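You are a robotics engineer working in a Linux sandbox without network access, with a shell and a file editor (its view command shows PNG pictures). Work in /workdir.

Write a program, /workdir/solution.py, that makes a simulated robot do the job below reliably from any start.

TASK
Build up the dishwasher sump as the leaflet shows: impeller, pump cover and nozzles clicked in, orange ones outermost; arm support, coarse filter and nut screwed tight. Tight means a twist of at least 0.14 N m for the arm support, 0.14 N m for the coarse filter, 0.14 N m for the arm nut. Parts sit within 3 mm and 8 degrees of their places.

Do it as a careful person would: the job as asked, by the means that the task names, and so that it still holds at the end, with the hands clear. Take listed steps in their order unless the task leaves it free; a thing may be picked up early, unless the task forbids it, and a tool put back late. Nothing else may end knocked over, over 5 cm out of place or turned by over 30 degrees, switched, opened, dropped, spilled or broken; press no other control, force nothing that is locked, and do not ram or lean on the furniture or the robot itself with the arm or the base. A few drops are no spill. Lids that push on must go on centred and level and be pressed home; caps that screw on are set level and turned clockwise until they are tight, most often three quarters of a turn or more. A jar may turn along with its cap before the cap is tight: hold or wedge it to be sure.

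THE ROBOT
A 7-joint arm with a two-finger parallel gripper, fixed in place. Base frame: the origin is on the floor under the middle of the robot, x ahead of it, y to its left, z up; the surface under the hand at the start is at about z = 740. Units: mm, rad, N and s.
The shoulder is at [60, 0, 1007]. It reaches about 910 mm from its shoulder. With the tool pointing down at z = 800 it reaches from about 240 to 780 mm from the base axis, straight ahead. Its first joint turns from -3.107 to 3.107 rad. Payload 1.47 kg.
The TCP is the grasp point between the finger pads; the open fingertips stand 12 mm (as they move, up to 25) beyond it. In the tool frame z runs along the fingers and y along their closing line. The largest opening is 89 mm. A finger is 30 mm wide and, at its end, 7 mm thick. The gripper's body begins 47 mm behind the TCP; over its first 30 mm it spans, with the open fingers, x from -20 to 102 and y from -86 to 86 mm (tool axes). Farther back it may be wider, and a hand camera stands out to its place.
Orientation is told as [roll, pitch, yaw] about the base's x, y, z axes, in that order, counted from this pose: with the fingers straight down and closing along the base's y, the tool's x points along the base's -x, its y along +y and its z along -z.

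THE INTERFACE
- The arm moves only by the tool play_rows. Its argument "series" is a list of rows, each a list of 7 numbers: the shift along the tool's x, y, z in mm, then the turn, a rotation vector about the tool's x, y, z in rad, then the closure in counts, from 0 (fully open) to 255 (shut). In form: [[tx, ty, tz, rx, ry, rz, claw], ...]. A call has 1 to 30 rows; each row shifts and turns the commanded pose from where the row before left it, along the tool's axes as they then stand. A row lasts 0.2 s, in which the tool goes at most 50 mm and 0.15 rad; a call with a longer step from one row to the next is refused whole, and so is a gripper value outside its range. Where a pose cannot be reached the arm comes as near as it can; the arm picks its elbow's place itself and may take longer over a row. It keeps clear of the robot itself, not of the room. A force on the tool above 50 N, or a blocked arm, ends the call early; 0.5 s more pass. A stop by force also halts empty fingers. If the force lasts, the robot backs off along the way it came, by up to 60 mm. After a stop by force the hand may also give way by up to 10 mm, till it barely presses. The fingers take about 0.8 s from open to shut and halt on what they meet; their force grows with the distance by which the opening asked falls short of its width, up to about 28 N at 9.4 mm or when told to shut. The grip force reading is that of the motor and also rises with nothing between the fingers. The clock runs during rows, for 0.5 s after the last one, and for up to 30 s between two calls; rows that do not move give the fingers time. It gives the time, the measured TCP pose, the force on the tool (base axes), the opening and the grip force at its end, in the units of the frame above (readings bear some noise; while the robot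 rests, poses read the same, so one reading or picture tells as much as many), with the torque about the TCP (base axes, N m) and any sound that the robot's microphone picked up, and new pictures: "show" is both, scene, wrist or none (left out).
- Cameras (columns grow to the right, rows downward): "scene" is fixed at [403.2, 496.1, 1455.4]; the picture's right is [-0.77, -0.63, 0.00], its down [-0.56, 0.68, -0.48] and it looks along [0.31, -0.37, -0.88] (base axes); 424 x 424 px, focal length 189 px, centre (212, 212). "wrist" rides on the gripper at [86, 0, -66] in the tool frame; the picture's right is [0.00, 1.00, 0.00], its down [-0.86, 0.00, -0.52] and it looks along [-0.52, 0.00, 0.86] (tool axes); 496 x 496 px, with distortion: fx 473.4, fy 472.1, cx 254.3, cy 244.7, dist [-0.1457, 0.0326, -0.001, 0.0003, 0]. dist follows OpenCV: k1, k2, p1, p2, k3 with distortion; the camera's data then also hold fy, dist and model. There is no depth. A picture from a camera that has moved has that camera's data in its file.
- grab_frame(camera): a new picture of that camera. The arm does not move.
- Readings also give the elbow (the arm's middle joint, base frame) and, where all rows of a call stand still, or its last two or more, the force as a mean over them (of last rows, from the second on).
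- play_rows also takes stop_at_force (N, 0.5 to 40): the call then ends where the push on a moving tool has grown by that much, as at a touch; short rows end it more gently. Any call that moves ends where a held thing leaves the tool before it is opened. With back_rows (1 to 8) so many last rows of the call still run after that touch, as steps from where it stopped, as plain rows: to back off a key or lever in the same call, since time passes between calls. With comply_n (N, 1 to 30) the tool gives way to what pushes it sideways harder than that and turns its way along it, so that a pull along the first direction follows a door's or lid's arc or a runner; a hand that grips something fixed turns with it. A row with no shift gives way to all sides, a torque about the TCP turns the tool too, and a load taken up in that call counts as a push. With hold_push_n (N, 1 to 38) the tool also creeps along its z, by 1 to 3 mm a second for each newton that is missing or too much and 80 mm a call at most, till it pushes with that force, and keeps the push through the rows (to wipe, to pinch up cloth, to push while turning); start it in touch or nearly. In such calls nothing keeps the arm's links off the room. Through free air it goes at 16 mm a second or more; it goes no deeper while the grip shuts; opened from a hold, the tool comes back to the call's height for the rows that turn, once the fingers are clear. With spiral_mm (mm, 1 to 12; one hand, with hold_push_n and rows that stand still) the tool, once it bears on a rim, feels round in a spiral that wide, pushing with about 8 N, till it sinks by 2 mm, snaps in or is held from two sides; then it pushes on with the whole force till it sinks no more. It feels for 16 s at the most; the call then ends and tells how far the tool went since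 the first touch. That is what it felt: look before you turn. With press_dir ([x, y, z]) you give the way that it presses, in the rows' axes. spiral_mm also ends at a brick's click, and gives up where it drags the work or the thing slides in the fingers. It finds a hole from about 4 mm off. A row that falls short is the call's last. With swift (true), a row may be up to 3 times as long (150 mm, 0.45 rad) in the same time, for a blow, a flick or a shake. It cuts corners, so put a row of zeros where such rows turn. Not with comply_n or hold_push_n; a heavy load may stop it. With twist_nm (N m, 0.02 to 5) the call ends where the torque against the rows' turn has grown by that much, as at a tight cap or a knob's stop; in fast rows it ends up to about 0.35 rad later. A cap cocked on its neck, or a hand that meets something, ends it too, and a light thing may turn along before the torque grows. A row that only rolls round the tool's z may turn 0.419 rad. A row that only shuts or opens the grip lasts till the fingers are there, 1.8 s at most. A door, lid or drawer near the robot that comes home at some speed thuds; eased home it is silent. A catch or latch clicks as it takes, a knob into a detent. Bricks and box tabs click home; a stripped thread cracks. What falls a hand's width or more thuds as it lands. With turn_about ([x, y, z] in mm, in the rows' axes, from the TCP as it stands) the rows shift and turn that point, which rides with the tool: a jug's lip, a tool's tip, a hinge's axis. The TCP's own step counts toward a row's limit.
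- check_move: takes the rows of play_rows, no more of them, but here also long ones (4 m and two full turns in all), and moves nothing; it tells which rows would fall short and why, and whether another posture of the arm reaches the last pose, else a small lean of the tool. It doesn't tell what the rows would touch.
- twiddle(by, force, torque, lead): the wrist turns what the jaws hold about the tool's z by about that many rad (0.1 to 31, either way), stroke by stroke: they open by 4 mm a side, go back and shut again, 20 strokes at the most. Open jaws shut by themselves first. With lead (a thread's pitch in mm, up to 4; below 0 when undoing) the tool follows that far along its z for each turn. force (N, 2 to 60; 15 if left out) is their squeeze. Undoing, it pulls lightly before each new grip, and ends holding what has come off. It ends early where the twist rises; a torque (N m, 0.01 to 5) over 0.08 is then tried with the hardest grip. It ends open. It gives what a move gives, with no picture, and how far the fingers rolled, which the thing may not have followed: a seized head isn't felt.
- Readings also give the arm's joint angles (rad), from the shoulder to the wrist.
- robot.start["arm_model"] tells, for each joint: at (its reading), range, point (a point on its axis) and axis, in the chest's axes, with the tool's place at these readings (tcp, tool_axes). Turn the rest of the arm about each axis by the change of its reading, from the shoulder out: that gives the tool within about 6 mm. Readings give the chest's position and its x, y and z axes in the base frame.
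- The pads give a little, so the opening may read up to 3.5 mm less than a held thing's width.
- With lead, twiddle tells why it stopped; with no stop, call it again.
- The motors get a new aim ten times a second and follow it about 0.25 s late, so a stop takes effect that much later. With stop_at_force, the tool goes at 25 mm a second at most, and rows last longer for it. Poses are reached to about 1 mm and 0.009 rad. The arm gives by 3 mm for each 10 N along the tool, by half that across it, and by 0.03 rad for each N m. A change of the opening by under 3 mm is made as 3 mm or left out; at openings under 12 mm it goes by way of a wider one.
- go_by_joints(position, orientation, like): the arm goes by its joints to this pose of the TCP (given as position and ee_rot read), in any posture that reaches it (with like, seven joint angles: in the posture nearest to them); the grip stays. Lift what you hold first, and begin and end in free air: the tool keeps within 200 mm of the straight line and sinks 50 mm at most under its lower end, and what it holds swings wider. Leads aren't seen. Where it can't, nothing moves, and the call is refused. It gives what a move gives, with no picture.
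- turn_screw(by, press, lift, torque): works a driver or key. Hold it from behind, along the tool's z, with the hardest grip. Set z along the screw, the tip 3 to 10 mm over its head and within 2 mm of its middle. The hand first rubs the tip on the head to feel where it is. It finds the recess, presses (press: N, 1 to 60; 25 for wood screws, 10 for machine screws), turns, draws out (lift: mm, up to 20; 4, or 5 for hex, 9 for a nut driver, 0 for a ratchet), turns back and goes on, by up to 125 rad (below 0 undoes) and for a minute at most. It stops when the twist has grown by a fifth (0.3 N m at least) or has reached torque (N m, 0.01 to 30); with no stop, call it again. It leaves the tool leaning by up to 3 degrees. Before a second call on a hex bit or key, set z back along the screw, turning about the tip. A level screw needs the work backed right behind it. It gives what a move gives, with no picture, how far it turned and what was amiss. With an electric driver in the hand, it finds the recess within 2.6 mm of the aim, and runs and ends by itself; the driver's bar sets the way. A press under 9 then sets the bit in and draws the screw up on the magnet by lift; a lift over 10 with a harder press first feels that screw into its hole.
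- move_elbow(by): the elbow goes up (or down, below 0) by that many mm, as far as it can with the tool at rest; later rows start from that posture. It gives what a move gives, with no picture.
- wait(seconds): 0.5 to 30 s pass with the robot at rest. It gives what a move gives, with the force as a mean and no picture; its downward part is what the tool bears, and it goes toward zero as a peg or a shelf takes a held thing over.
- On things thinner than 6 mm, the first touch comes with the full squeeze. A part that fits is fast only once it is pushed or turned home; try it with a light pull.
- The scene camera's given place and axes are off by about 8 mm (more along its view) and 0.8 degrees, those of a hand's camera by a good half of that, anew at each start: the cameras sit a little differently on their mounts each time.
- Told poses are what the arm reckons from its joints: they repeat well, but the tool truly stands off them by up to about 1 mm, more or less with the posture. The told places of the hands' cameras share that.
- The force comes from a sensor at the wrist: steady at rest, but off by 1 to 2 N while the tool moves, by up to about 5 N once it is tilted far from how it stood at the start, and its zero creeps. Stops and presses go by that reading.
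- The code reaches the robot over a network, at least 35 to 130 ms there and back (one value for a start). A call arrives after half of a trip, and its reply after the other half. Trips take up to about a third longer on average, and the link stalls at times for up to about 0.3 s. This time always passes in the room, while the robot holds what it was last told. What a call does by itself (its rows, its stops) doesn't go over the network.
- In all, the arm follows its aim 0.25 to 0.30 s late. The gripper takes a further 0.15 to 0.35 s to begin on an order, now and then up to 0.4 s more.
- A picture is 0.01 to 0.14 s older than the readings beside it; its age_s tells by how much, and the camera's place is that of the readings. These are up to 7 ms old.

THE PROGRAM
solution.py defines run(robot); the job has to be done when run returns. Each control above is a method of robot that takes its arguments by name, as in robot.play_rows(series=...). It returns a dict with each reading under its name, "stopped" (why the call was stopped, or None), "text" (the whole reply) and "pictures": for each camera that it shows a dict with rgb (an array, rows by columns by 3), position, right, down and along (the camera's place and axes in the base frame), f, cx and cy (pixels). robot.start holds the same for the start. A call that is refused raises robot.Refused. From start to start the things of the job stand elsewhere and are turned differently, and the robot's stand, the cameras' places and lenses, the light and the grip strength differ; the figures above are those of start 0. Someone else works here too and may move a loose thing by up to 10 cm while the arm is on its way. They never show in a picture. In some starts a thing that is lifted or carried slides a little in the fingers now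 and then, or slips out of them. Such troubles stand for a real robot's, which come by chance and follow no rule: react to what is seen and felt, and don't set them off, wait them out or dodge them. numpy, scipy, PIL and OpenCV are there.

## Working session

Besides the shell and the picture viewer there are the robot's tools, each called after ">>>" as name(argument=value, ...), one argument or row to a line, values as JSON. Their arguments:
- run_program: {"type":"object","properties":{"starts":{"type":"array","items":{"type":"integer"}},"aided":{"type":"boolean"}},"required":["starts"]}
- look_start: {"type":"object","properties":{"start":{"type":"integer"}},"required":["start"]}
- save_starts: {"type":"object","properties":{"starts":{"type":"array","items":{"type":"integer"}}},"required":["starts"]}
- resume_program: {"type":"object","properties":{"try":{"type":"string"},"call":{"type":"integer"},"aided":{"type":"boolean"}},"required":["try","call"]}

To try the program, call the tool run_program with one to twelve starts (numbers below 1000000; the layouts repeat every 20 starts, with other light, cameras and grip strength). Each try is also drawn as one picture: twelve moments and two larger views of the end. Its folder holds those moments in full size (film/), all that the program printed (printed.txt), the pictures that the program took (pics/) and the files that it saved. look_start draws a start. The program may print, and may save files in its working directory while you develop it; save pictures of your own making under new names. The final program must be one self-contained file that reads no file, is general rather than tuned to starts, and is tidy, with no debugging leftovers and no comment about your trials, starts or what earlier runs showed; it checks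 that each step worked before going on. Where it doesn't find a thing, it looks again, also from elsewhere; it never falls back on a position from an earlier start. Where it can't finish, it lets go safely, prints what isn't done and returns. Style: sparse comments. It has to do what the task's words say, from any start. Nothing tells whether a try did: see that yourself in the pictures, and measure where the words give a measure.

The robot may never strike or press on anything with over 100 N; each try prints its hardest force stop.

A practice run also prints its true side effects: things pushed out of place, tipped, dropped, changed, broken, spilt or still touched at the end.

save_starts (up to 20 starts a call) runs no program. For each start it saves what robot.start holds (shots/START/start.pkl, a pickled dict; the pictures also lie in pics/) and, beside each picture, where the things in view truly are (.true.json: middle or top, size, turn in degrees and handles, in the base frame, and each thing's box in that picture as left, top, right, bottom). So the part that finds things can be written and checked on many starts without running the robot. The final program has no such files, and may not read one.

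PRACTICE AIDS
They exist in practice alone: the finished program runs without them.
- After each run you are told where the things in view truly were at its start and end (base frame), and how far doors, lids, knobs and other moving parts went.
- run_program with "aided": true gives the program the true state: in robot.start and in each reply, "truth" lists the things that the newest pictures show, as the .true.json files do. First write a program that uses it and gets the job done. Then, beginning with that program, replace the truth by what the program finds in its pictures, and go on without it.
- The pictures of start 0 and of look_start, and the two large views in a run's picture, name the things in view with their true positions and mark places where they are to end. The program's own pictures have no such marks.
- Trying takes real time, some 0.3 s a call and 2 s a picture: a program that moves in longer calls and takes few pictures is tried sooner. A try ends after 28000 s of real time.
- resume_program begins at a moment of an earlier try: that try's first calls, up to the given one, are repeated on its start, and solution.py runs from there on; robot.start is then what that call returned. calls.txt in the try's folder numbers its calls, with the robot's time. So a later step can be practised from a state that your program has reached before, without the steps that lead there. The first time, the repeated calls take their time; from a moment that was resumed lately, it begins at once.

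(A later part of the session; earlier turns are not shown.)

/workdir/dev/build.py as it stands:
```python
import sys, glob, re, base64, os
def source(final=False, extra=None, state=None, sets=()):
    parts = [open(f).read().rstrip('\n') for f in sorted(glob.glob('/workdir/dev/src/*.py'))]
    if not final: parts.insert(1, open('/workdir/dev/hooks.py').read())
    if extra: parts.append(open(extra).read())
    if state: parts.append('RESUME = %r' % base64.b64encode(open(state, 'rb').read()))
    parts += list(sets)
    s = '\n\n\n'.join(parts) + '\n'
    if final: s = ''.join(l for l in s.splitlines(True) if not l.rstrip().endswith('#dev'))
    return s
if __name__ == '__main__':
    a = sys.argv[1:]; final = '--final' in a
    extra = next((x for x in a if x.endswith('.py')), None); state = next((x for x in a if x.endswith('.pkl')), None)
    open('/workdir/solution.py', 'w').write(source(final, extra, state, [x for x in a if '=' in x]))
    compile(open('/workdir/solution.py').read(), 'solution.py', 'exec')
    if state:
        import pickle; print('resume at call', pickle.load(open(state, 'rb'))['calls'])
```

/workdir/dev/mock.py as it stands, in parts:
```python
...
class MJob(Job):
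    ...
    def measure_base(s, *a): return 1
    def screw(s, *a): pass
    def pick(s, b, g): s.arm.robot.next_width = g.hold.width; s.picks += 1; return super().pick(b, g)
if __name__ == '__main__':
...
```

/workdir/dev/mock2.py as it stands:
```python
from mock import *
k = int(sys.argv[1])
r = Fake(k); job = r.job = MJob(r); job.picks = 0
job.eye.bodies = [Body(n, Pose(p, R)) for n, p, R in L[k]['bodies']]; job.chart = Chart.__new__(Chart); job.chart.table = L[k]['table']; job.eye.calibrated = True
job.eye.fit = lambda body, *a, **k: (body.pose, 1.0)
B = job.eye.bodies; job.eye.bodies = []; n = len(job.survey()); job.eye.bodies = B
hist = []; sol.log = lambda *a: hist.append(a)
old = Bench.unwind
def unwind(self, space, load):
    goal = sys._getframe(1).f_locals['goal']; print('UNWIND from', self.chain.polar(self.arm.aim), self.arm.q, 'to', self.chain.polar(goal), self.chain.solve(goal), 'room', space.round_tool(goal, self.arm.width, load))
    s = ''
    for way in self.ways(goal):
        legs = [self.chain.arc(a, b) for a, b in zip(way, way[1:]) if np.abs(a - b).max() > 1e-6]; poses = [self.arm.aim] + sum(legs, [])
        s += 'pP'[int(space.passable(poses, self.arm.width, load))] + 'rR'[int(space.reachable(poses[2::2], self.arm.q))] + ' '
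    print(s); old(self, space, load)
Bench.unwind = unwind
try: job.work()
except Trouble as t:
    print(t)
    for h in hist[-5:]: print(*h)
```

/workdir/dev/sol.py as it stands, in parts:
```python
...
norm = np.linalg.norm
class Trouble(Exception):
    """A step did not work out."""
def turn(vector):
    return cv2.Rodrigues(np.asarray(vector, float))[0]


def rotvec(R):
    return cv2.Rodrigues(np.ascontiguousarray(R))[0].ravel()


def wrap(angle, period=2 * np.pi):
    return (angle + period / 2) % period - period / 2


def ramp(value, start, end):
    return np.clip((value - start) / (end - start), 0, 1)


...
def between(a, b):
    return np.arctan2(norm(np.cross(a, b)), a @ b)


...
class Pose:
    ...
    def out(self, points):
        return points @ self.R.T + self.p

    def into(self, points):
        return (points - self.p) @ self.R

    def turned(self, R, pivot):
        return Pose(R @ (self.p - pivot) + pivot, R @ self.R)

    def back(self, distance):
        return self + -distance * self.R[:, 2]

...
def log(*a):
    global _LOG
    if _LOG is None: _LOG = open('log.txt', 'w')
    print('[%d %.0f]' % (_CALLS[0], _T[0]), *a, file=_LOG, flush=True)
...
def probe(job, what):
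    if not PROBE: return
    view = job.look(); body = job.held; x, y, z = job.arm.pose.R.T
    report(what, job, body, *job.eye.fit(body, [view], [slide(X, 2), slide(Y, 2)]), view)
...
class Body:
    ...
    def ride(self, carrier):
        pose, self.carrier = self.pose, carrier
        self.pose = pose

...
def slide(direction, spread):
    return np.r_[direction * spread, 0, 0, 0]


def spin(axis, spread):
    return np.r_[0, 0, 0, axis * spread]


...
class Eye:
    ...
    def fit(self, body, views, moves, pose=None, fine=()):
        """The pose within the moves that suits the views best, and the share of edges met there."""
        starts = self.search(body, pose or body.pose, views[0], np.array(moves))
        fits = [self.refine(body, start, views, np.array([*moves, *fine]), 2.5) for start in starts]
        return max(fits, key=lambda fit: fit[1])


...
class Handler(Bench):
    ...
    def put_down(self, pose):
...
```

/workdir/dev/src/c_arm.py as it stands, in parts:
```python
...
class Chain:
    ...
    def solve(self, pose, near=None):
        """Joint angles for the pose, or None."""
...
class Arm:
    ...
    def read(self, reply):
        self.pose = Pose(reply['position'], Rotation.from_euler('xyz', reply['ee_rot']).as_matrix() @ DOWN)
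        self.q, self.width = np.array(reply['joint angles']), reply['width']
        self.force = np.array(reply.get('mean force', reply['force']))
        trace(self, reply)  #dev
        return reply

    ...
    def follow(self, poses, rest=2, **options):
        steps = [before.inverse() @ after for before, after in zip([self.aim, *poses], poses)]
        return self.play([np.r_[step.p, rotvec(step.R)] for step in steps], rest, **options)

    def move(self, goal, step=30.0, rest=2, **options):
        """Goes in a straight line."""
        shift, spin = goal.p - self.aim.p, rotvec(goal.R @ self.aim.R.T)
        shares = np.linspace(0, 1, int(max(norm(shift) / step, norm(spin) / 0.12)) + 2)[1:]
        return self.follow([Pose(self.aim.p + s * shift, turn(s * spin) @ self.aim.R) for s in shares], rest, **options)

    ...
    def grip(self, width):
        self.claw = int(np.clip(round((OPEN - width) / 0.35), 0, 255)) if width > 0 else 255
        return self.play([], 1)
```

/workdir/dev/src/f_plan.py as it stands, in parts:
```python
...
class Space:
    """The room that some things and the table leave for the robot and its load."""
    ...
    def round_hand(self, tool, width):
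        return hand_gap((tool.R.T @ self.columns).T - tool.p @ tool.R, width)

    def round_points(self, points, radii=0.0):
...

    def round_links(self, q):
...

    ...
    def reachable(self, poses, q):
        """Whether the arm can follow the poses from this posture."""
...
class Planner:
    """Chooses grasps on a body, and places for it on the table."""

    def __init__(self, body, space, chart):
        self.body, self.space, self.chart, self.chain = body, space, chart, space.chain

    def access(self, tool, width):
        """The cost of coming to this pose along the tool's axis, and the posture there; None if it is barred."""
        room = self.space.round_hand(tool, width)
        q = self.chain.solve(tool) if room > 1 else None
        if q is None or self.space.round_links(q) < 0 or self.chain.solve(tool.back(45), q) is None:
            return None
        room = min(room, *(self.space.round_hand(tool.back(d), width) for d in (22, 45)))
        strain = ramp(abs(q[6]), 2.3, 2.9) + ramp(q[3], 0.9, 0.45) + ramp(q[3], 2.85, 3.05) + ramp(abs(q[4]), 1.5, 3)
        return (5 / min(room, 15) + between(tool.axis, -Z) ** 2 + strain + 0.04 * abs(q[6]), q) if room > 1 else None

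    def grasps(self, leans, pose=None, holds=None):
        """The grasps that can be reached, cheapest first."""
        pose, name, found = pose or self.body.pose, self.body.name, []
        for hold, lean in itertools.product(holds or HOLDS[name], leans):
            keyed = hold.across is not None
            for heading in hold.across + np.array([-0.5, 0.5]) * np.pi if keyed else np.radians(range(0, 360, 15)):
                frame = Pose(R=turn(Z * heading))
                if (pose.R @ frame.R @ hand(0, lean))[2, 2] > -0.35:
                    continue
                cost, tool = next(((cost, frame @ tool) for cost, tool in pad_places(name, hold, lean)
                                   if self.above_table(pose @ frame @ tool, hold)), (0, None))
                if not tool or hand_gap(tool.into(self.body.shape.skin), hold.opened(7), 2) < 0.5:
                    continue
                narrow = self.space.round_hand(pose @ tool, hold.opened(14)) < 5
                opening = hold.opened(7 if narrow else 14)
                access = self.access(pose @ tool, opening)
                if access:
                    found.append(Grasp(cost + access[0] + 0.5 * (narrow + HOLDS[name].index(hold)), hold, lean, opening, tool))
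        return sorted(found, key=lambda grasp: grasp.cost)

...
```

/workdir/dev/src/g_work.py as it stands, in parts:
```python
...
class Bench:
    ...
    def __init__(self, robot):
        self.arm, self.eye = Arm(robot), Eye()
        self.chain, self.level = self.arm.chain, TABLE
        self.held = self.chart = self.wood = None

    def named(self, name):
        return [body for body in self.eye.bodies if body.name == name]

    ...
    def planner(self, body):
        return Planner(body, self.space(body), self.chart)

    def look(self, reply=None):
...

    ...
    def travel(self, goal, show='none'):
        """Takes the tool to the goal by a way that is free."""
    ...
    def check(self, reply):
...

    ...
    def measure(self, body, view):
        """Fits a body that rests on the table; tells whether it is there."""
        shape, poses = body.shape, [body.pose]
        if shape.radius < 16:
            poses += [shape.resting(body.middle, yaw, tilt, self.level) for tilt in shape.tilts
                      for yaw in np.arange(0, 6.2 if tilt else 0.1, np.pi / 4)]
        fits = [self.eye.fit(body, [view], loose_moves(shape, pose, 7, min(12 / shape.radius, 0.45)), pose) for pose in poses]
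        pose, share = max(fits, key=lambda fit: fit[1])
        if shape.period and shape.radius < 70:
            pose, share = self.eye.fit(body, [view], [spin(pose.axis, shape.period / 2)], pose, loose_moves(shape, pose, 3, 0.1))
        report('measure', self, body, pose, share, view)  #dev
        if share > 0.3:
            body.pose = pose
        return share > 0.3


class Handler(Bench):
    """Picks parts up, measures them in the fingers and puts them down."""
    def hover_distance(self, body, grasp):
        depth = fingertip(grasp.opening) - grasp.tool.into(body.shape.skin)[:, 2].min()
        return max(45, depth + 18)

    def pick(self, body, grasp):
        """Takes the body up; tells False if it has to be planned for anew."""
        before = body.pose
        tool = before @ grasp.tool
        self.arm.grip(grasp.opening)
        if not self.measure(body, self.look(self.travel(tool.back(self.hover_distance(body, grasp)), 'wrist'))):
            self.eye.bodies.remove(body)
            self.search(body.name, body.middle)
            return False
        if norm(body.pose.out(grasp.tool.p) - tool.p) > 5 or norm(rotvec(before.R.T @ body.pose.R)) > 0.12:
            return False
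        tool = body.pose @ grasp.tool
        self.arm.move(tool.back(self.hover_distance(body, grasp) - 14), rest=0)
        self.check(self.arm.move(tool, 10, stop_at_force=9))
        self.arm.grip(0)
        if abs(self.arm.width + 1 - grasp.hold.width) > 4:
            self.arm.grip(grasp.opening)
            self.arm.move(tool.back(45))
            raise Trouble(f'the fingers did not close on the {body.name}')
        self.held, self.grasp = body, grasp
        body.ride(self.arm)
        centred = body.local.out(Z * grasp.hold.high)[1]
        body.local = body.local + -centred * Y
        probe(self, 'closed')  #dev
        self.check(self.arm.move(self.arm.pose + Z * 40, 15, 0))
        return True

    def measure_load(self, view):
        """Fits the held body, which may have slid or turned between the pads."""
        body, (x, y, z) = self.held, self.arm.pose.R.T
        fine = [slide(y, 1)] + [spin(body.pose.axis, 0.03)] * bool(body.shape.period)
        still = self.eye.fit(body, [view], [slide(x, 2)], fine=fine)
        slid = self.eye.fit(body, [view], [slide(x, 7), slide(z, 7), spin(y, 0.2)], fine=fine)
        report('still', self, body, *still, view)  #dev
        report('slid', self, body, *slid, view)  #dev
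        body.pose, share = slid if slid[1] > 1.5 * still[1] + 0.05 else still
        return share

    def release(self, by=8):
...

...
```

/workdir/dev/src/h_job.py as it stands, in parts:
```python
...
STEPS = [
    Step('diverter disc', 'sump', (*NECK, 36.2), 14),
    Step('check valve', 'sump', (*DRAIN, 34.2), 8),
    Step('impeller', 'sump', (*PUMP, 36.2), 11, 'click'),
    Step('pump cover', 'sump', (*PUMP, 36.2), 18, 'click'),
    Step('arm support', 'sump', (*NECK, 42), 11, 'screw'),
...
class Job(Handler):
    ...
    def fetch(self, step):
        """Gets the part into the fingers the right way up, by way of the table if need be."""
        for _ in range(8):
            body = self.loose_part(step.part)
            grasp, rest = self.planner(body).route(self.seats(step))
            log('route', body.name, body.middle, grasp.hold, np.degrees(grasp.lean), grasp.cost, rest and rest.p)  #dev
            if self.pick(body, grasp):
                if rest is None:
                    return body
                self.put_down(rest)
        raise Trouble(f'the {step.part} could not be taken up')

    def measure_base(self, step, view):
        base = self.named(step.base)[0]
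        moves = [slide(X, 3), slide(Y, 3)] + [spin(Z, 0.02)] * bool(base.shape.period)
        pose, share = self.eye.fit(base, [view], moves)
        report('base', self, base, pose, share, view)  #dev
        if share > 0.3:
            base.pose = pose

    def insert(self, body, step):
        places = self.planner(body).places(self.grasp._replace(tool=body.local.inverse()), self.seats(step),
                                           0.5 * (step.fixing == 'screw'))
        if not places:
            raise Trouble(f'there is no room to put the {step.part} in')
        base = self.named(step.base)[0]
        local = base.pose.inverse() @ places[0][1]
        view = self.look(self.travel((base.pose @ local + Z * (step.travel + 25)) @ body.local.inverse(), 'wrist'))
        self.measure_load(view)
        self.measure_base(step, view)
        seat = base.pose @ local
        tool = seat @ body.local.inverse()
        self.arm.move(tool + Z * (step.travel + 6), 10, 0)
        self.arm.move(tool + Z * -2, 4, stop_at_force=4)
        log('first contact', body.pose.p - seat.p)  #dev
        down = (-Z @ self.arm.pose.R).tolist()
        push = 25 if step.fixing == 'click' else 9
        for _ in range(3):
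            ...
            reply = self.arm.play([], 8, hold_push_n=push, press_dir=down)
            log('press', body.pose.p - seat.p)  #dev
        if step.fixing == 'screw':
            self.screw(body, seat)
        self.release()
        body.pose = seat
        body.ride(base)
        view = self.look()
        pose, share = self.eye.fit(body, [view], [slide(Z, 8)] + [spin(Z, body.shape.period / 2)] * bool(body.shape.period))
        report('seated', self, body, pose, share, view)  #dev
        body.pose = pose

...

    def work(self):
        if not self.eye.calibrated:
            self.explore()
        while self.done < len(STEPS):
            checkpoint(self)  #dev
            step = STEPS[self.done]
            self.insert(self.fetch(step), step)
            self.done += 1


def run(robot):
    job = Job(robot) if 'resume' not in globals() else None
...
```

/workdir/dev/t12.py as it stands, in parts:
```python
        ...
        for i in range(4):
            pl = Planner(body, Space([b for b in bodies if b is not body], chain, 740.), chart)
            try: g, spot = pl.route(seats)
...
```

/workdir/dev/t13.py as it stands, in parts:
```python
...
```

```bash
cd /workdir/dev; python3 - <<'E'
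p='src/f_plan.py'; s=open(p).read()
s=s.replace('''    def __init__(self, body, space, chart):
        self.body, self.space, self.chart, self.chain = body, space, chart, space.chain
''','''    def __init__(self, body, space, chart, shunned):
        self.body, self.space, self.chart, self.chain, self.shunned = body, space, chart, space.chain, shunned
''')
a=s.index("        q = self.chain.solve(tool) if room > 1 else None"); b=s.index("    def grasps(")
s=s[:a]+'''        q = self.chain.solve(tool) if room > 1 else None
        if q is None or self.space.round_links(q) < 0 or any(self.chain.solve(near, q) is None
                                                             for near in (tool.back(80), tool + Z * 45)):
            return None
        room = min(room, *(self.space.round_hand(tool.back(d), width) for d in (22, 45)))
        strain = (ramp(abs(q[6]), 2.2, 2.9) + ramp(q[3], 0.9, 0.45) + ramp(q[3], 2.85, 3.05) + ramp(abs(q[4]), 1.5, 3)
                  + ramp(q[5], -1.2, -1.55) + 0.04 * abs(q[6]))
        failures = sum(norm(tool.p - bad.p) < 25 and norm(rotvec(tool.R.T @ bad.R)) < 0.4 for bad in self.shunned)
        return (5 / min(room, 15) + between(tool.axis, -Z) ** 2 + strain + 2 * failures, q) if room > 1 else None

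'''+s[b:]
open(p,'w').write(s)
p='src/g_work.py'; s=open(p).read()
s=s.replace("        self.held = self.chart = self.wood = None\n","        self.held = self.chart = self.wood = None\n        self.shunned = []\n")
s=s.replace("Planner(body, self.space(body), self.chart)","Planner(body, self.space(body), self.chart, self.shunned)")
s=s.replace("        return max(45, depth + 18)","        return np.clip(depth + 16, 45, 80)")
open(p,'w').write(s)
p='src/h_job.py'; s=open(p).read()
s=s.replace('''    def work(self):''','''    def turn_spray_arm(self, yaw):
        """Turns the spray arm on its spindle."""
        body = self.named('spray arm')[0]
        riders = [other for other in self.eye.bodies if other is body or other.carrier is body]
        space = Space([other for other in self.eye.bodies if other not in riders], self.chain, self.level)
        angle = wrap(yaw - body.pose.yaw)
        for grasp, by in itertools.product(self.planner(body).grasps((0,)), (angle, angle - np.sign(angle) * 2 * np.pi)):
            tool = body.pose @ grasp.tool
            poses = [tool.turned(turn(Z * a), body.pose.p) for a in np.linspace(0, by, 28)]
            tips = np.vstack([pose.out(grasp.tool.into(np.outer([-156, 156], X) + 25 * Z)) for pose in poses])
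            if (space.reachable(poses, self.chain.solve(tool)) and space.round_points(tips) > 12
                    and min(space.round_hand(pose, grasp.opening) for pose in poses) > 2):
                break
        else:
            raise Trouble('there is no room to turn the spray arm')
        base = body.carrier
        self.arm.grip(grasp.opening)
        self.measure_base(body, self.look(self.travel(tool.back(self.hover_distance(body, grasp)), 'wrist')))
        self.close_on(body, grasp)
        self.arm.follow([self.arm.aim.turned(turn(Z * a), body.pose.p) for a in np.linspace(0, by, int(abs(by) / 0.13) + 2)[1:]])
        self.release()
        body.ride(base)

    def work(self):''')
s=s.replace('''    def measure_base(self, step, view):
        base = self.named(step.base)[0]
        moves = [slide(X, 3), slide(Y, 3)] + [spin(Z, 0.02)] * bool(base.shape.period)
        pose, share = self.eye.fit(base, [view], moves)
''','''    def measure_base(self, base, view):
        if base.name == 'spray arm':
            pose, share = self.eye.fit(base, [view], [spin(Z, 0.15)], fine=[slide(X, 1), slide(Y, 1), slide(Z, 1)])
        else:
            pose, share = self.eye.fit(base, [view], [slide(X, 3), slide(Y, 3)] + [spin(Z, 0.02)] * bool(base.shape.period))
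''')
s=s.replace("self.measure_base(step, view)","self.measure_base(base, view)")
s=s.replace('''            step = STEPS[self.done]
''','''            step = STEPS[self.done]
            if step.base == 'spray arm':
                yaw = self.named('sump')[0].pose.yaw + np.pi * (step.place[0] > 0)
                if abs(wrap(yaw - self.named('spray arm')[0].pose.yaw)) > 0.25:
                    self.turn_spray_arm(yaw)
''')
s=s.replace('''        body.pose = pose

    def screw''','''        body.pose = pose
        if body.name == 'spray arm' and abs(wrap(body.pose.yaw - self.named('sump')[0].pose.yaw)) > 2:
            body.pose = body.pose.turned(turn(Z * np.pi), body.middle)

    def screw''')
s=s.replace("[slide(Z, 8)] + [spin(Z, body.shape.period / 2)] * bool(body.shape.period))","[slide(Z, 8)] + [spin(Z, body.shape.period / 2 if step.fixing == 'screw' else 0.05)] * bool(body.shape.period))")
open(p,'w').write(s)
p='src/g_work.py'; s=open(p).read()
a=s.index("        tool = body.pose @ grasp.tool\n        self.arm.move(tool.back(self.hover_distance(body, grasp) - 14)"); b=s.index("    def measure_load(")
s=s[:a]+'''        self.close_on(body, grasp)
        probe(self, 'closed')  #dev
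        self.check(self.arm.move(self.arm.pose + Z * 40, 15, 0))
        return True

    def close_on(self, body, grasp):
        tool = body.pose @ grasp.tool
        self.arm.move(tool.back(self.hover_distance(body, grasp) - 14), rest=0)
        self.check(self.arm.move(tool, 10, stop_at_force=9))
        self.arm.grip(0)
        if abs(self.arm.width + 1 - grasp.hold.width) > 4:
            self.arm.grip(grasp.opening)
            self.arm.move(tool.back(45))
            raise Trouble(f'the fingers did not close on the {body.name}')
        self.held, self.grasp = body, grasp
        body.ride(self.arm)
        body.local = body.local + -body.local.out(Z * grasp.hold.high)[1] * Y

'''+s[b:]
open(p,'w').write(s)
E
sed -i 's/Planner(body, Space(\[b for b in bodies if b is not body\], chain, 740.), chart)/Planner(body, Space([b for b in bodies if b is not body], chain, 740.), chart, [])/' t12.py
export OMP_NUM_THREADS=1 OPENBLAS_NUM_THREADS=1; (timeout 560 python3 mock.py 0 1 2 3 4 5 6 10 11 12 > ../tmp/a.txt 2>&1 & timeout 560 python3 mock.py 7 8 9 13 14 15 16 17 18 19 > ../tmp/b.txt 2>&1; wait); cat ../tmp/a.txt ../tmp/b.txt
```

```text
0 FAIL blue nozzle: the fingers did not close on the spray arm ['turn_spray_arm', 'close_on'] views 12 picks 15 calls 198 sim 379 cpu 17 ['jump@coarse filter']
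1 FAIL blue nozzle: the fingers did not close on the spray arm ['turn_spray_arm', 'close_on'] views 12 picks 16 calls 203 sim 386 cpu 15 []
2 FAIL blue nozzle: the fingers did not close on the spray arm ['turn_spray_arm', 'close_on'] views 12 picks 16 calls 205 sim 393 cpu 14 []
3 FAIL blue nozzle: the fingers did not close on the spray arm ['turn_spray_arm', 'close_on'] views 12 picks 16 calls 201 sim 367 cpu 13 []
4 FAIL blue nozzle: the fingers did not close on the spray arm ['turn_spray_arm', 'close_on'] views 12 picks 16 calls 204 sim 363 cpu 13 []
5 FAIL blue nozzle: the fingers did not close on the spray arm ['turn_spray_arm', 'close_on'] views 12 picks 16 calls 202 sim 372 cpu 12 []
6 FAIL blue nozzle: the fingers did not close on the spray arm ['turn_spray_arm', 'close_on'] views 12 picks 16 calls 207 sim 384 cpu 12 []
10 FAIL blue nozzle: the fingers did not close on the spray arm ['turn_spray_arm', 'close_on'] views 12 picks 17 calls 214 sim 390 cpu 15 []
11 FAIL blue nozzle: the fingers did not close on the spray arm ['turn_spray_arm', 'close_on'] views 12 picks 18 calls 226 sim 410 cpu 17 []
/workdir/dev/sol.py:477: UserWarning: Gimbal lock detected. Setting third angle to zero since it is not possible to uniquely determine all angles.
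  return self.read(getattr(self.robot, control)(**arguments))
12 FAIL blue nozzle: the fingers did not close on the spray arm ['turn_spray_arm', 'close_on'] views 12 picks 16 calls 204 sim 385 cpu 11 []
7 FAIL blue nozzle: the fingers did not close on the spray arm ['turn_spray_arm', 'close_on'] views 12 picks 17 calls 215 sim 395 cpu 20 []
8 FAIL blue nozzle: the fingers did not close on the spray arm ['turn_spray_arm', 'close_on'] views 12 picks 17 calls 216 sim 405 cpu 17 []
9 FAIL blue nozzle: the fingers did not close on the spray arm ['turn_spray_arm', 'close_on'] views 12 picks 15 calls 192 sim 362 cpu 10 []
13 FAIL blue nozzle: the fingers did not close on the spray arm ['turn_spray_arm', 'close_on'] views 12 picks 17 calls 214 sim 391 cpu 17 []
14 FAIL blue nozzle: the fingers did not close on the spray arm ['turn_spray_arm', 'close_on'] views 12 picks 18 calls 227 sim 402 cpu 19 ['jump@diverter disc', 'noik@arm support', 'noik@coarse filter', 'noik@diverter disc']
15 FAIL blue nozzle: the fingers did not close on the spray arm ['turn_spray_arm', 'close_on'] views 12 picks 17 calls 214 sim 386 cpu 15 []
16 FAIL arm support: the way is barred ['fetch', 'pick', 'pick', 'travel'] views 12 picks 5 calls 63 sim 116 cpu 5 ['jump@arm support']
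17 FAIL blue nozzle: the fingers did not close on the spray arm ['turn_spray_arm', 'close_on'] views 12 picks 19 calls 235 sim 413 cpu 20 []
18 FAIL blue nozzle: the fingers did not close on the spray arm ['turn_spray_arm', 'close_on'] views 12 picks 17 calls 216 sim 413 cpu 17 []
19 FAIL blue nozzle: the fingers did not close on the spray arm ['turn_spray_arm', 'close_on'] views 12 picks 18 calls 227 sim 418 cpu 19 ['jump@diverter disc', 'noik@diverter disc']
```

```bash
cd /workdir/dev; sed -i 's/    def pick(s, b, g): s.arm.robot.next_width = g.hold.width; s.picks += 1; return super().pick(b, g)/    def close_on(s, b, g): s.arm.robot.next_width = g.hold.width; s.picks += 1; return super().close_on(b, g)/' mock.py; export OMP_NUM_THREADS=1 OPENBLAS_NUM_THREADS=1; python3 mock2.py 16 | head -3;  python3 t13.py 16 3 12
```

```text
UNWIND from [496.74   0.4  850.78   0.     0.    -0.12] [0.4  0.24 0.   2.1  0.   0.8  0.12] to [650.02   0.04 831.24  -0.41   0.17   0.58] [ 0.2   1.01 -0.05  0.91 -0.34  1.46 -0.37] room 11.70619673748159
pR pR pR pR pR pR pR pR pR pR pR pR pR pr pR pr pR pR pR pR pR pR pR pR pR pR pR pR pR pR pR pR 
the way is barred
```

View /workdir/tmp/m.png

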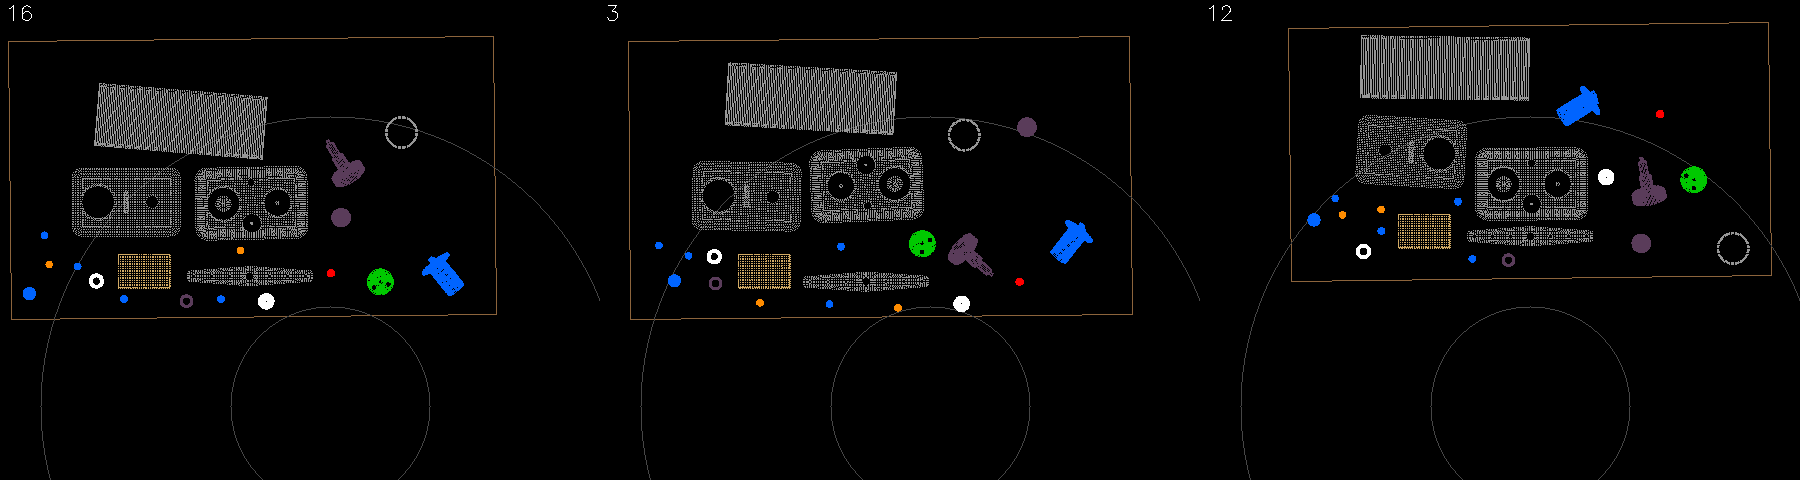

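```bash
cd /workdir/dev; python3 - <<'E'
p='src/h_job.py'; s=open(p).read()
s=s.replace('''            if self.pick(body, grasp):
                if rest is None:
                    return body
                self.put_down(rest)
''','''            try:
                picked = self.pick(body, grasp)
            except Trouble as trouble:
                log('TROUBLE', trouble)  #dev
                if self.held:
                    raise
                self.shunned.append(body.pose @ grasp.tool)
                continue
            if picked:
                if rest is None:
                    return body
                self.put_down(rest)
''')
open(p,'w').write(s)
E
export OMP_NUM_THREADS=1 OPENBLAS_NUM_THREADS=1; python3 mock.py 16 4; cd ..; python3 dev/build.py
```

```text
16 FAIL arm support: the arm support could not be taken up ['fetch'] views 12 picks 4 calls 84 sim 151 cpu 28 ['jump@arm support']
4 ok views 12 picks 22 calls 263 sim 467 cpu 16 []
```

>>> run_program(
  starts=[41,42,47,53],
  aided=true,
)

```text
start 41: the program crashed; ended at 720 s after 280 calls; force stops 0; side effects: ds jet3 is still touched; picture: runs/015_start41/film.png
truly, at the start (base frame, mm): dishwasher sump middle [517.0, 29.0, 776.0], turned -93.0 degrees; diverter disc middle [379.0, -210.0, 748.0], turned 97.0 degrees; filter screen middle [522.0, 352.0, 748.0], turned -98.0 degrees; fine filter middle [648.0, -330.0, 783.0], turned -164.0 degrees; bearing ring middle [365.0, 439.0, 745.0], turned -88.0 degrees; spray arm middle [295.0, -2.0, 750.0], turned -90.0 degrees; pump impeller middle [424.0, -302.0, 749.0], turned 1.0 degrees; pump cover middle [273.0, -213.0, 752.0], turned -23.0 degrees; arm support middle [520.0, -229.0, 765.0], turned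 73.0 degrees; coarse filter middle [429.0, -405.0, 774.0], turned -130.0 degrees; nozzle holder middle [348.0, 315.0, 745.0], turned -90.0 degrees; sump leaflet middle [761.0, 310.0, 873.0], turned -95.0 degrees
truly, at the end (base frame, mm): dishwasher sump middle [515.0, 27.0, 776.0], turned -94.0 degrees; filter screen middle [515.0, 27.0, 814.0], turned -94.0 degrees; spray arm middle [511.0, -38.0, 866.0], turned -94.0 degrees; arm support middle [510.0, -38.0, 839.0], turned -8.0 degrees; coarse filter middle [520.0, 97.0, 802.0], turned 33.0 degrees; blue nozzle middle [363.0, 179.0, 790.0], turned 179.0 degrees; nozzle holder middle [348.0, 315.0, 745.0], turned -90.0 degrees; sump leaflet middle [761.0, 310.0, 873.0], turned -95.0 degrees
Traceback (most recent call last):
  File "solution.py", line 1522, in run
    job.work()
    ~~~~~~~~^^
  File "solution.py", line 1515, in work
    self.insert(self.fetch(step), step)
    ~~~~~~~~~~~^^^^^^^^^^^^^^^^^^^^^^^^
  File "solution.py", line 1433, in insert
    raise Trouble(f'there is no room to put the {step.part} in')
<run_path>.Trouble: there is no room to put the blue nozzle in

start 42: the program crashed; ended at 104 s after 41 calls; force stops 0; side effects: none; picture: runs/015_start42/film.png
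truly, at the start (base frame, mm): dishwasher sump middle [428.0, 386.0, 776.0], turned -51.0 degrees; check valve middle [766.0, 177.0, 752.0], turned 6.0 degrees; diverter disc middle [502.0, 184.0, 748.0], turned -45.0 degrees; filter screen middle [92.0, 711.0, 748.0], turned 136.0 degrees; fine filter middle [668.0, 211.0, 783.0], turned -101.0 degrees; bearing ring middle [-6.0, 450.0, 745.0], turned -113.0 degrees; spray arm middle [272.0, 259.0, 750.0], turned 120.0 degrees; thrust washer middle [78.0, 365.0, 744.0], turned -42.0 degrees; pump impeller middle [418.0, 60.0, 749.0], turned 145.0 degrees; pump cover middle [503.0, -1.0, 752.0], turned -150.0 degrees; arm support middle [662.0, -39.0, 765.0], turned -16.0 degrees; coarse filter middle [594.0, 107.0, 774.0], turned 14.0 degrees; blue nozzle middle [274.0, 488.0, 749.0], turned -139.0 degrees; arm nut middle [-38.0, 618.0, 748.0], turned 98.0 degrees
truly, at the end (base frame, mm): dishwasher sump middle [428.0, 386.0, 776.0], turned -51.0 degrees; check valve middle [766.0, 177.0, 752.0], turned 6.0 degrees; diverter disc middle [502.0, 184.0, 748.0], turned -45.0 degrees; filter screen middle [92.0, 711.0, 748.0], turned 136.0 degrees; fine filter middle [668.0, 211.0, 783.0], turned -101.0 degrees; bearing ring middle [-6.0, 450.0, 745.0], turned -113.0 degrees; spray arm middle [272.0, 259.0, 750.0], turned 120.0 degrees; thrust washer middle [78.0, 365.0, 744.0], turned -42.0 degrees; pump impeller middle [418.0, 60.0, 749.0], turned 145.0 degrees; pump cover middle [503.0, -1.0, 752.0], turned -150.0 degrees; arm support middle [662.0, -39.0, 765.0], turned -16.0 degrees; coarse filter middle [594.0, 107.0, 774.0], turned 14.0 degrees; orange nozzle middle [214.0, 478.0, 749.0], turned -99.0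 degrees; blue nozzle middle [182.0, 532.0, 749.0], turned -21.0 degrees; blue nozzle middle [238.0, 567.0, 749.0], turned 153.0 degrees; blue nozzle middle [331.0, 592.0, 749.0], turned -163.0 degrees
Traceback (most recent call last):
  File "solution.py", line 1522, in run
    job.work()
    ~~~~~~~~^^
  File "solution.py", line 1507, in work
    self.explore()
    ~~~~~~~~~~~~^^
  File "solution.py", line 1257, in explore
    raise Trouble('the sump was not found')
<run_path>.Trouble: the sump was not found

start 47: the program crashed; ended at 802 s after 367 calls; force stops 0; side effects: none; picture: runs/015_start47/film.png
truly, at the start (base frame, mm): dishwasher sump middle [650.0, 100.0, 776.0], turned -90.0 degrees; diverter disc middle [704.0, -125.0, 748.0], turned 75.0 degrees; filter screen middle [674.0, 391.0, 748.0], turned -91.0 degrees; fine filter middle [481.0, -202.0, 783.0], turned 143.0 degrees; spray arm middle [485.0, 100.0, 750.0], turned -90.0 degrees; pump impeller middle [697.0, -269.0, 749.0], turned -115.0 degrees; pump cover middle [423.0, -56.0, 752.0], turned -176.0 degrees; arm support middle [893.0, 39.0, 765.0], turned 39.0 degrees; coarse filter middle [548.0, -414.0, 774.0], turned -110.0 degrees; blue nozzle middle [425.0, 402.0, 749.0], turned 60.0 degrees; blue nozzle middle [533.0, 450.0, 748.0], turned -175.0 degrees; orange nozzle middle [536.0, 203.0, 749.0], turned 56.0 degrees; nozzle holder middle [510.0, 359.0, 745.0], turned -79.0 degrees
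truly, at the end (base frame, mm): dishwasher sump middle [649.0, 98.0, 776.0], turned -91.0 degrees; filter screen middle [649.0, 97.0, 814.0], turned -91.0 degrees; spray arm middle [648.0, 32.0, 866.0], turned -96.0 degrees; coarse filter middle [650.0, 167.0, 802.0], turned -134.0 degrees; blue nozzle middle [467.0, 223.0, 748.0], turned 144.0 degrees; orange nozzle middle [536.0, 203.0, 749.0], turned 56.0 degrees; nozzle holder middle [510.0, 359.0, 745.0], turned -79.0 degrees
Traceback (most recent call last):
  File "solution.py", line 1522, in run
    job.work()
    ~~~~~~~~^^
  File "solution.py", line 1515, in work
    self.insert(self.fetch(step), step)
                ~~~~~~~~~~^^^^^^
  File "solution.py", line 1418, in fetch
    raise Trouble(f'the {step.part} could not be taken up')
<run_path>.Trouble: the blue nozzle could not be taken up

start 53: the program crashed; ended at 315 s after 126 calls; force stops 0; side effects: none; picture: runs/015_start53/film.png
truly, at the start (base frame, mm): dishwasher sump middle [579.0, 207.0, 776.0], turned -90.0 degrees; check valve middle [574.0, -286.0, 752.0], turned 60.0 degrees; diverter disc middle [584.0, -83.0, 748.0], turned -131.0 degrees; filter screen middle [584.0, 533.0, 748.0], turned -96.0 degrees; fine filter middle [740.0, -141.0, 783.0], turned 115.0 degrees; spray arm middle [366.0, 88.0, 750.0], turned -100.0 degrees; thrust washer middle [430.0, 584.0, 744.0], turned 172.0 degrees; pump impeller middle [629.0, 27.0, 749.0], turned 163.0 degrees; pump cover middle [352.0, -123.0, 752.0], turned -37.0 degrees; arm support middle [768.0, 33.0, 765.0], turned -113.0 degrees; coarse filter middle [467.0, -187.0, 774.0], turned -37.0 degrees; orange nozzle middle [337.0, 339.0, 749.0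], turned 82.0 degrees; blue nozzle middle [426.0, 362.0, 749.0], turned -142.0 degrees; blue nozzle middle [307.0, 536.0, 749.0], turned 122.0 degrees; blue nozzle middle [311.0, 302.0, 749.0], turned 100.0 degrees; blue nozzle middle [404.0, 291.0, 749.0], turned 104.0 degrees
truly, at the end (base frame, mm): dishwasher sump middle [577.0, 204.0, 776.0], turned -92.0 degrees; check valve middle [628.0, 202.0, 786.0], turned 102.0 degrees; filter screen middle [584.0, 533.0, 748.0], turned -96.0 degrees; fine filter middle [740.0, -141.0, 783.0], turned 115.0 degrees; spray arm middle [366.0, 88.0, 750.0], turned -100.0 degrees; pump cover middle [527.0, 206.0, 789.0], turned 36.0 degrees; arm support middle [575.0, 139.0, 842.0], turned 20.0 degrees; coarse filter middle [467.0, -187.0, 774.0], turned -37.0 degrees; sump leaflet middle [829.0, 357.0, 873.0], turned -90.0 degrees; nozzle holder middle [398.0, 465.0, 745.0], turned -90.0 degrees
Traceback (most recent call last):
  File "solution.py", line 1522, in run
    job.work()
    ~~~~~~~~^^
  File "solution.py", line 1515, in work
    self.insert(self.fetch(step), step)
    ~~~~~~~~~~~^^^^^^^^^^^^^^^^^^^^^^^^
  File "solution.py", line 1455, in insert
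    self.screw(body, seat)
    ~~~~~~~~~~^^^^^^^^^^^^
  File "solution.py", line 1478, in screw
    self.arm.play(np.tile([0, 0, 0, 0, 0, -back / 14], (14, 1)), 2, turn_about=[*self.arm.pose.into(body.pose.p)[:2], 0])
    ~~~~~~~~~~~~~^^^^^^^^^^^^^^^^^^^^^^^^^^^^^^^^^^^^^^^^^^^^^^^^^^^^^^^^^^^^^^^^^^^^^^^^^^^^^^^^^^^^^^^^^^^^^^^^^^^^^^^^
  File "solution.py", line 485, in play
    reply = self.call('play_rows', series=rows[first:first + 30], **options,
  File "solution.py", line 479, in call
    raise Trouble(f'the robot refused a move ({refusal})') from None
<run_path>.Trouble: the robot refused a move (row 1 steps farther than a row can; nothing moved)
```

```bash
cd /workdir; ls; ls runs | tail -12; ls runs/015_start41 | head -100; wc -l dev/src/*.py dev/hooks.py
```

```text
dev
pics
runs
shots
solution.py
start0
tmp
011_start35
011_start36
011_start37
011_start38
011_start39
012_start7
013_start1
014_start1
015_start41
015_start42
015_start47
015_start53
calls.txt
film
film.png
log.txt
o001.pkl
o001_measure_diverterdisc.jpg
o002.pkl
o002_closed_diverterdisc.jpg
o003.pkl
o003_still_diverterdisc.jpg
o004.pkl
o004_slid_diverterdisc.jpg
o005.pkl
o005_base_sump.jpg
o006.pkl
o006_seated_diverterdisc.jpg
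o007.pkl
o007_measure_checkvalve.jpg
o008.pkl
o008_closed_checkvalve.jpg
o009.pkl
o009_still_checkvalve.jpg
o010.pkl
o010_slid_checkvalve.jpg
o011.pkl
o011_base_sump.jpg
o012.pkl
o012_seated_checkvalve.jpg
o013.pkl
o013_measure_impeller.jpg
o014.pkl
o014_closed_impeller.jpg
o015.pkl
o015_still_impeller.jpg
o016.pkl
o016_slid_impeller.jpg
o017.pkl
o017_base_sump.jpg
o018.pkl
o018_seated_impeller.jpg
o019.pkl
o019_measure_pumpcover.jpg
o020.pkl
o020_measure_pumpcover.jpg
o021.pkl
o021_closed_pumpcover.jpg
o022.pkl
o022_still_pumpcover.jpg
o023.pkl
o023_slid_pumpcover.jpg
o024.pkl
o024_base_sump.jpg
o025.pkl
o025_seated_pumpcover.jpg
o026.pkl
o026_measure_armsupport.jpg
o027.pkl
o027_closed_armsupport.jpg
o028.pkl
o028_still_armsupport.jpg
o029.pkl
o029_slid_armsupport.jpg
o030.pkl
o030_measure_armsupport.jpg
o031.pkl
o031_closed_armsupport.jpg
o032.pkl
o032_still_armsupport.jpg
o033.pkl
o033_slid_armsupport.jpg
o034.pkl
o034_measure_armsupport.jpg
o035.pkl
o035_closed_armsupport.jpg
o036.pkl
o036_still_armsupport.jpg
o037.pkl
o037_slid_armsupport.jpg
o038.pkl
o038_base_sump.jpg
o039.pkl
o039_seated_armsupport.jpg
o040.pkl
o040_measure_filterscreen.jpg
o041.pkl
o041_closed_filterscreen.jpg
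o042.pkl
o042_still_filterscreen.jpg
o043.pkl
o043_slid_filterscreen.jpg
o044.pkl
o044_base_sump.jpg
o045.pkl
o045_seated_filterscreen.jpg
o046.pkl
o046_measure_finefilter.jpg
o047.pkl
o047_closed_finefilter.jpg
o048.pkl
o048_still_finefilter.jpg
  100 dev/src/a_base.py
  183 dev/src/b_shapes.py
  141 dev/src/c_arm.py
  204 dev/src/d_vision.py
  161 dev/src/e_find.py
  237 dev/src/f_plan.py
  229 dev/src/g_work.py
  168 dev/src/h_job.py
   82 dev/hooks.py
 1505 total
```

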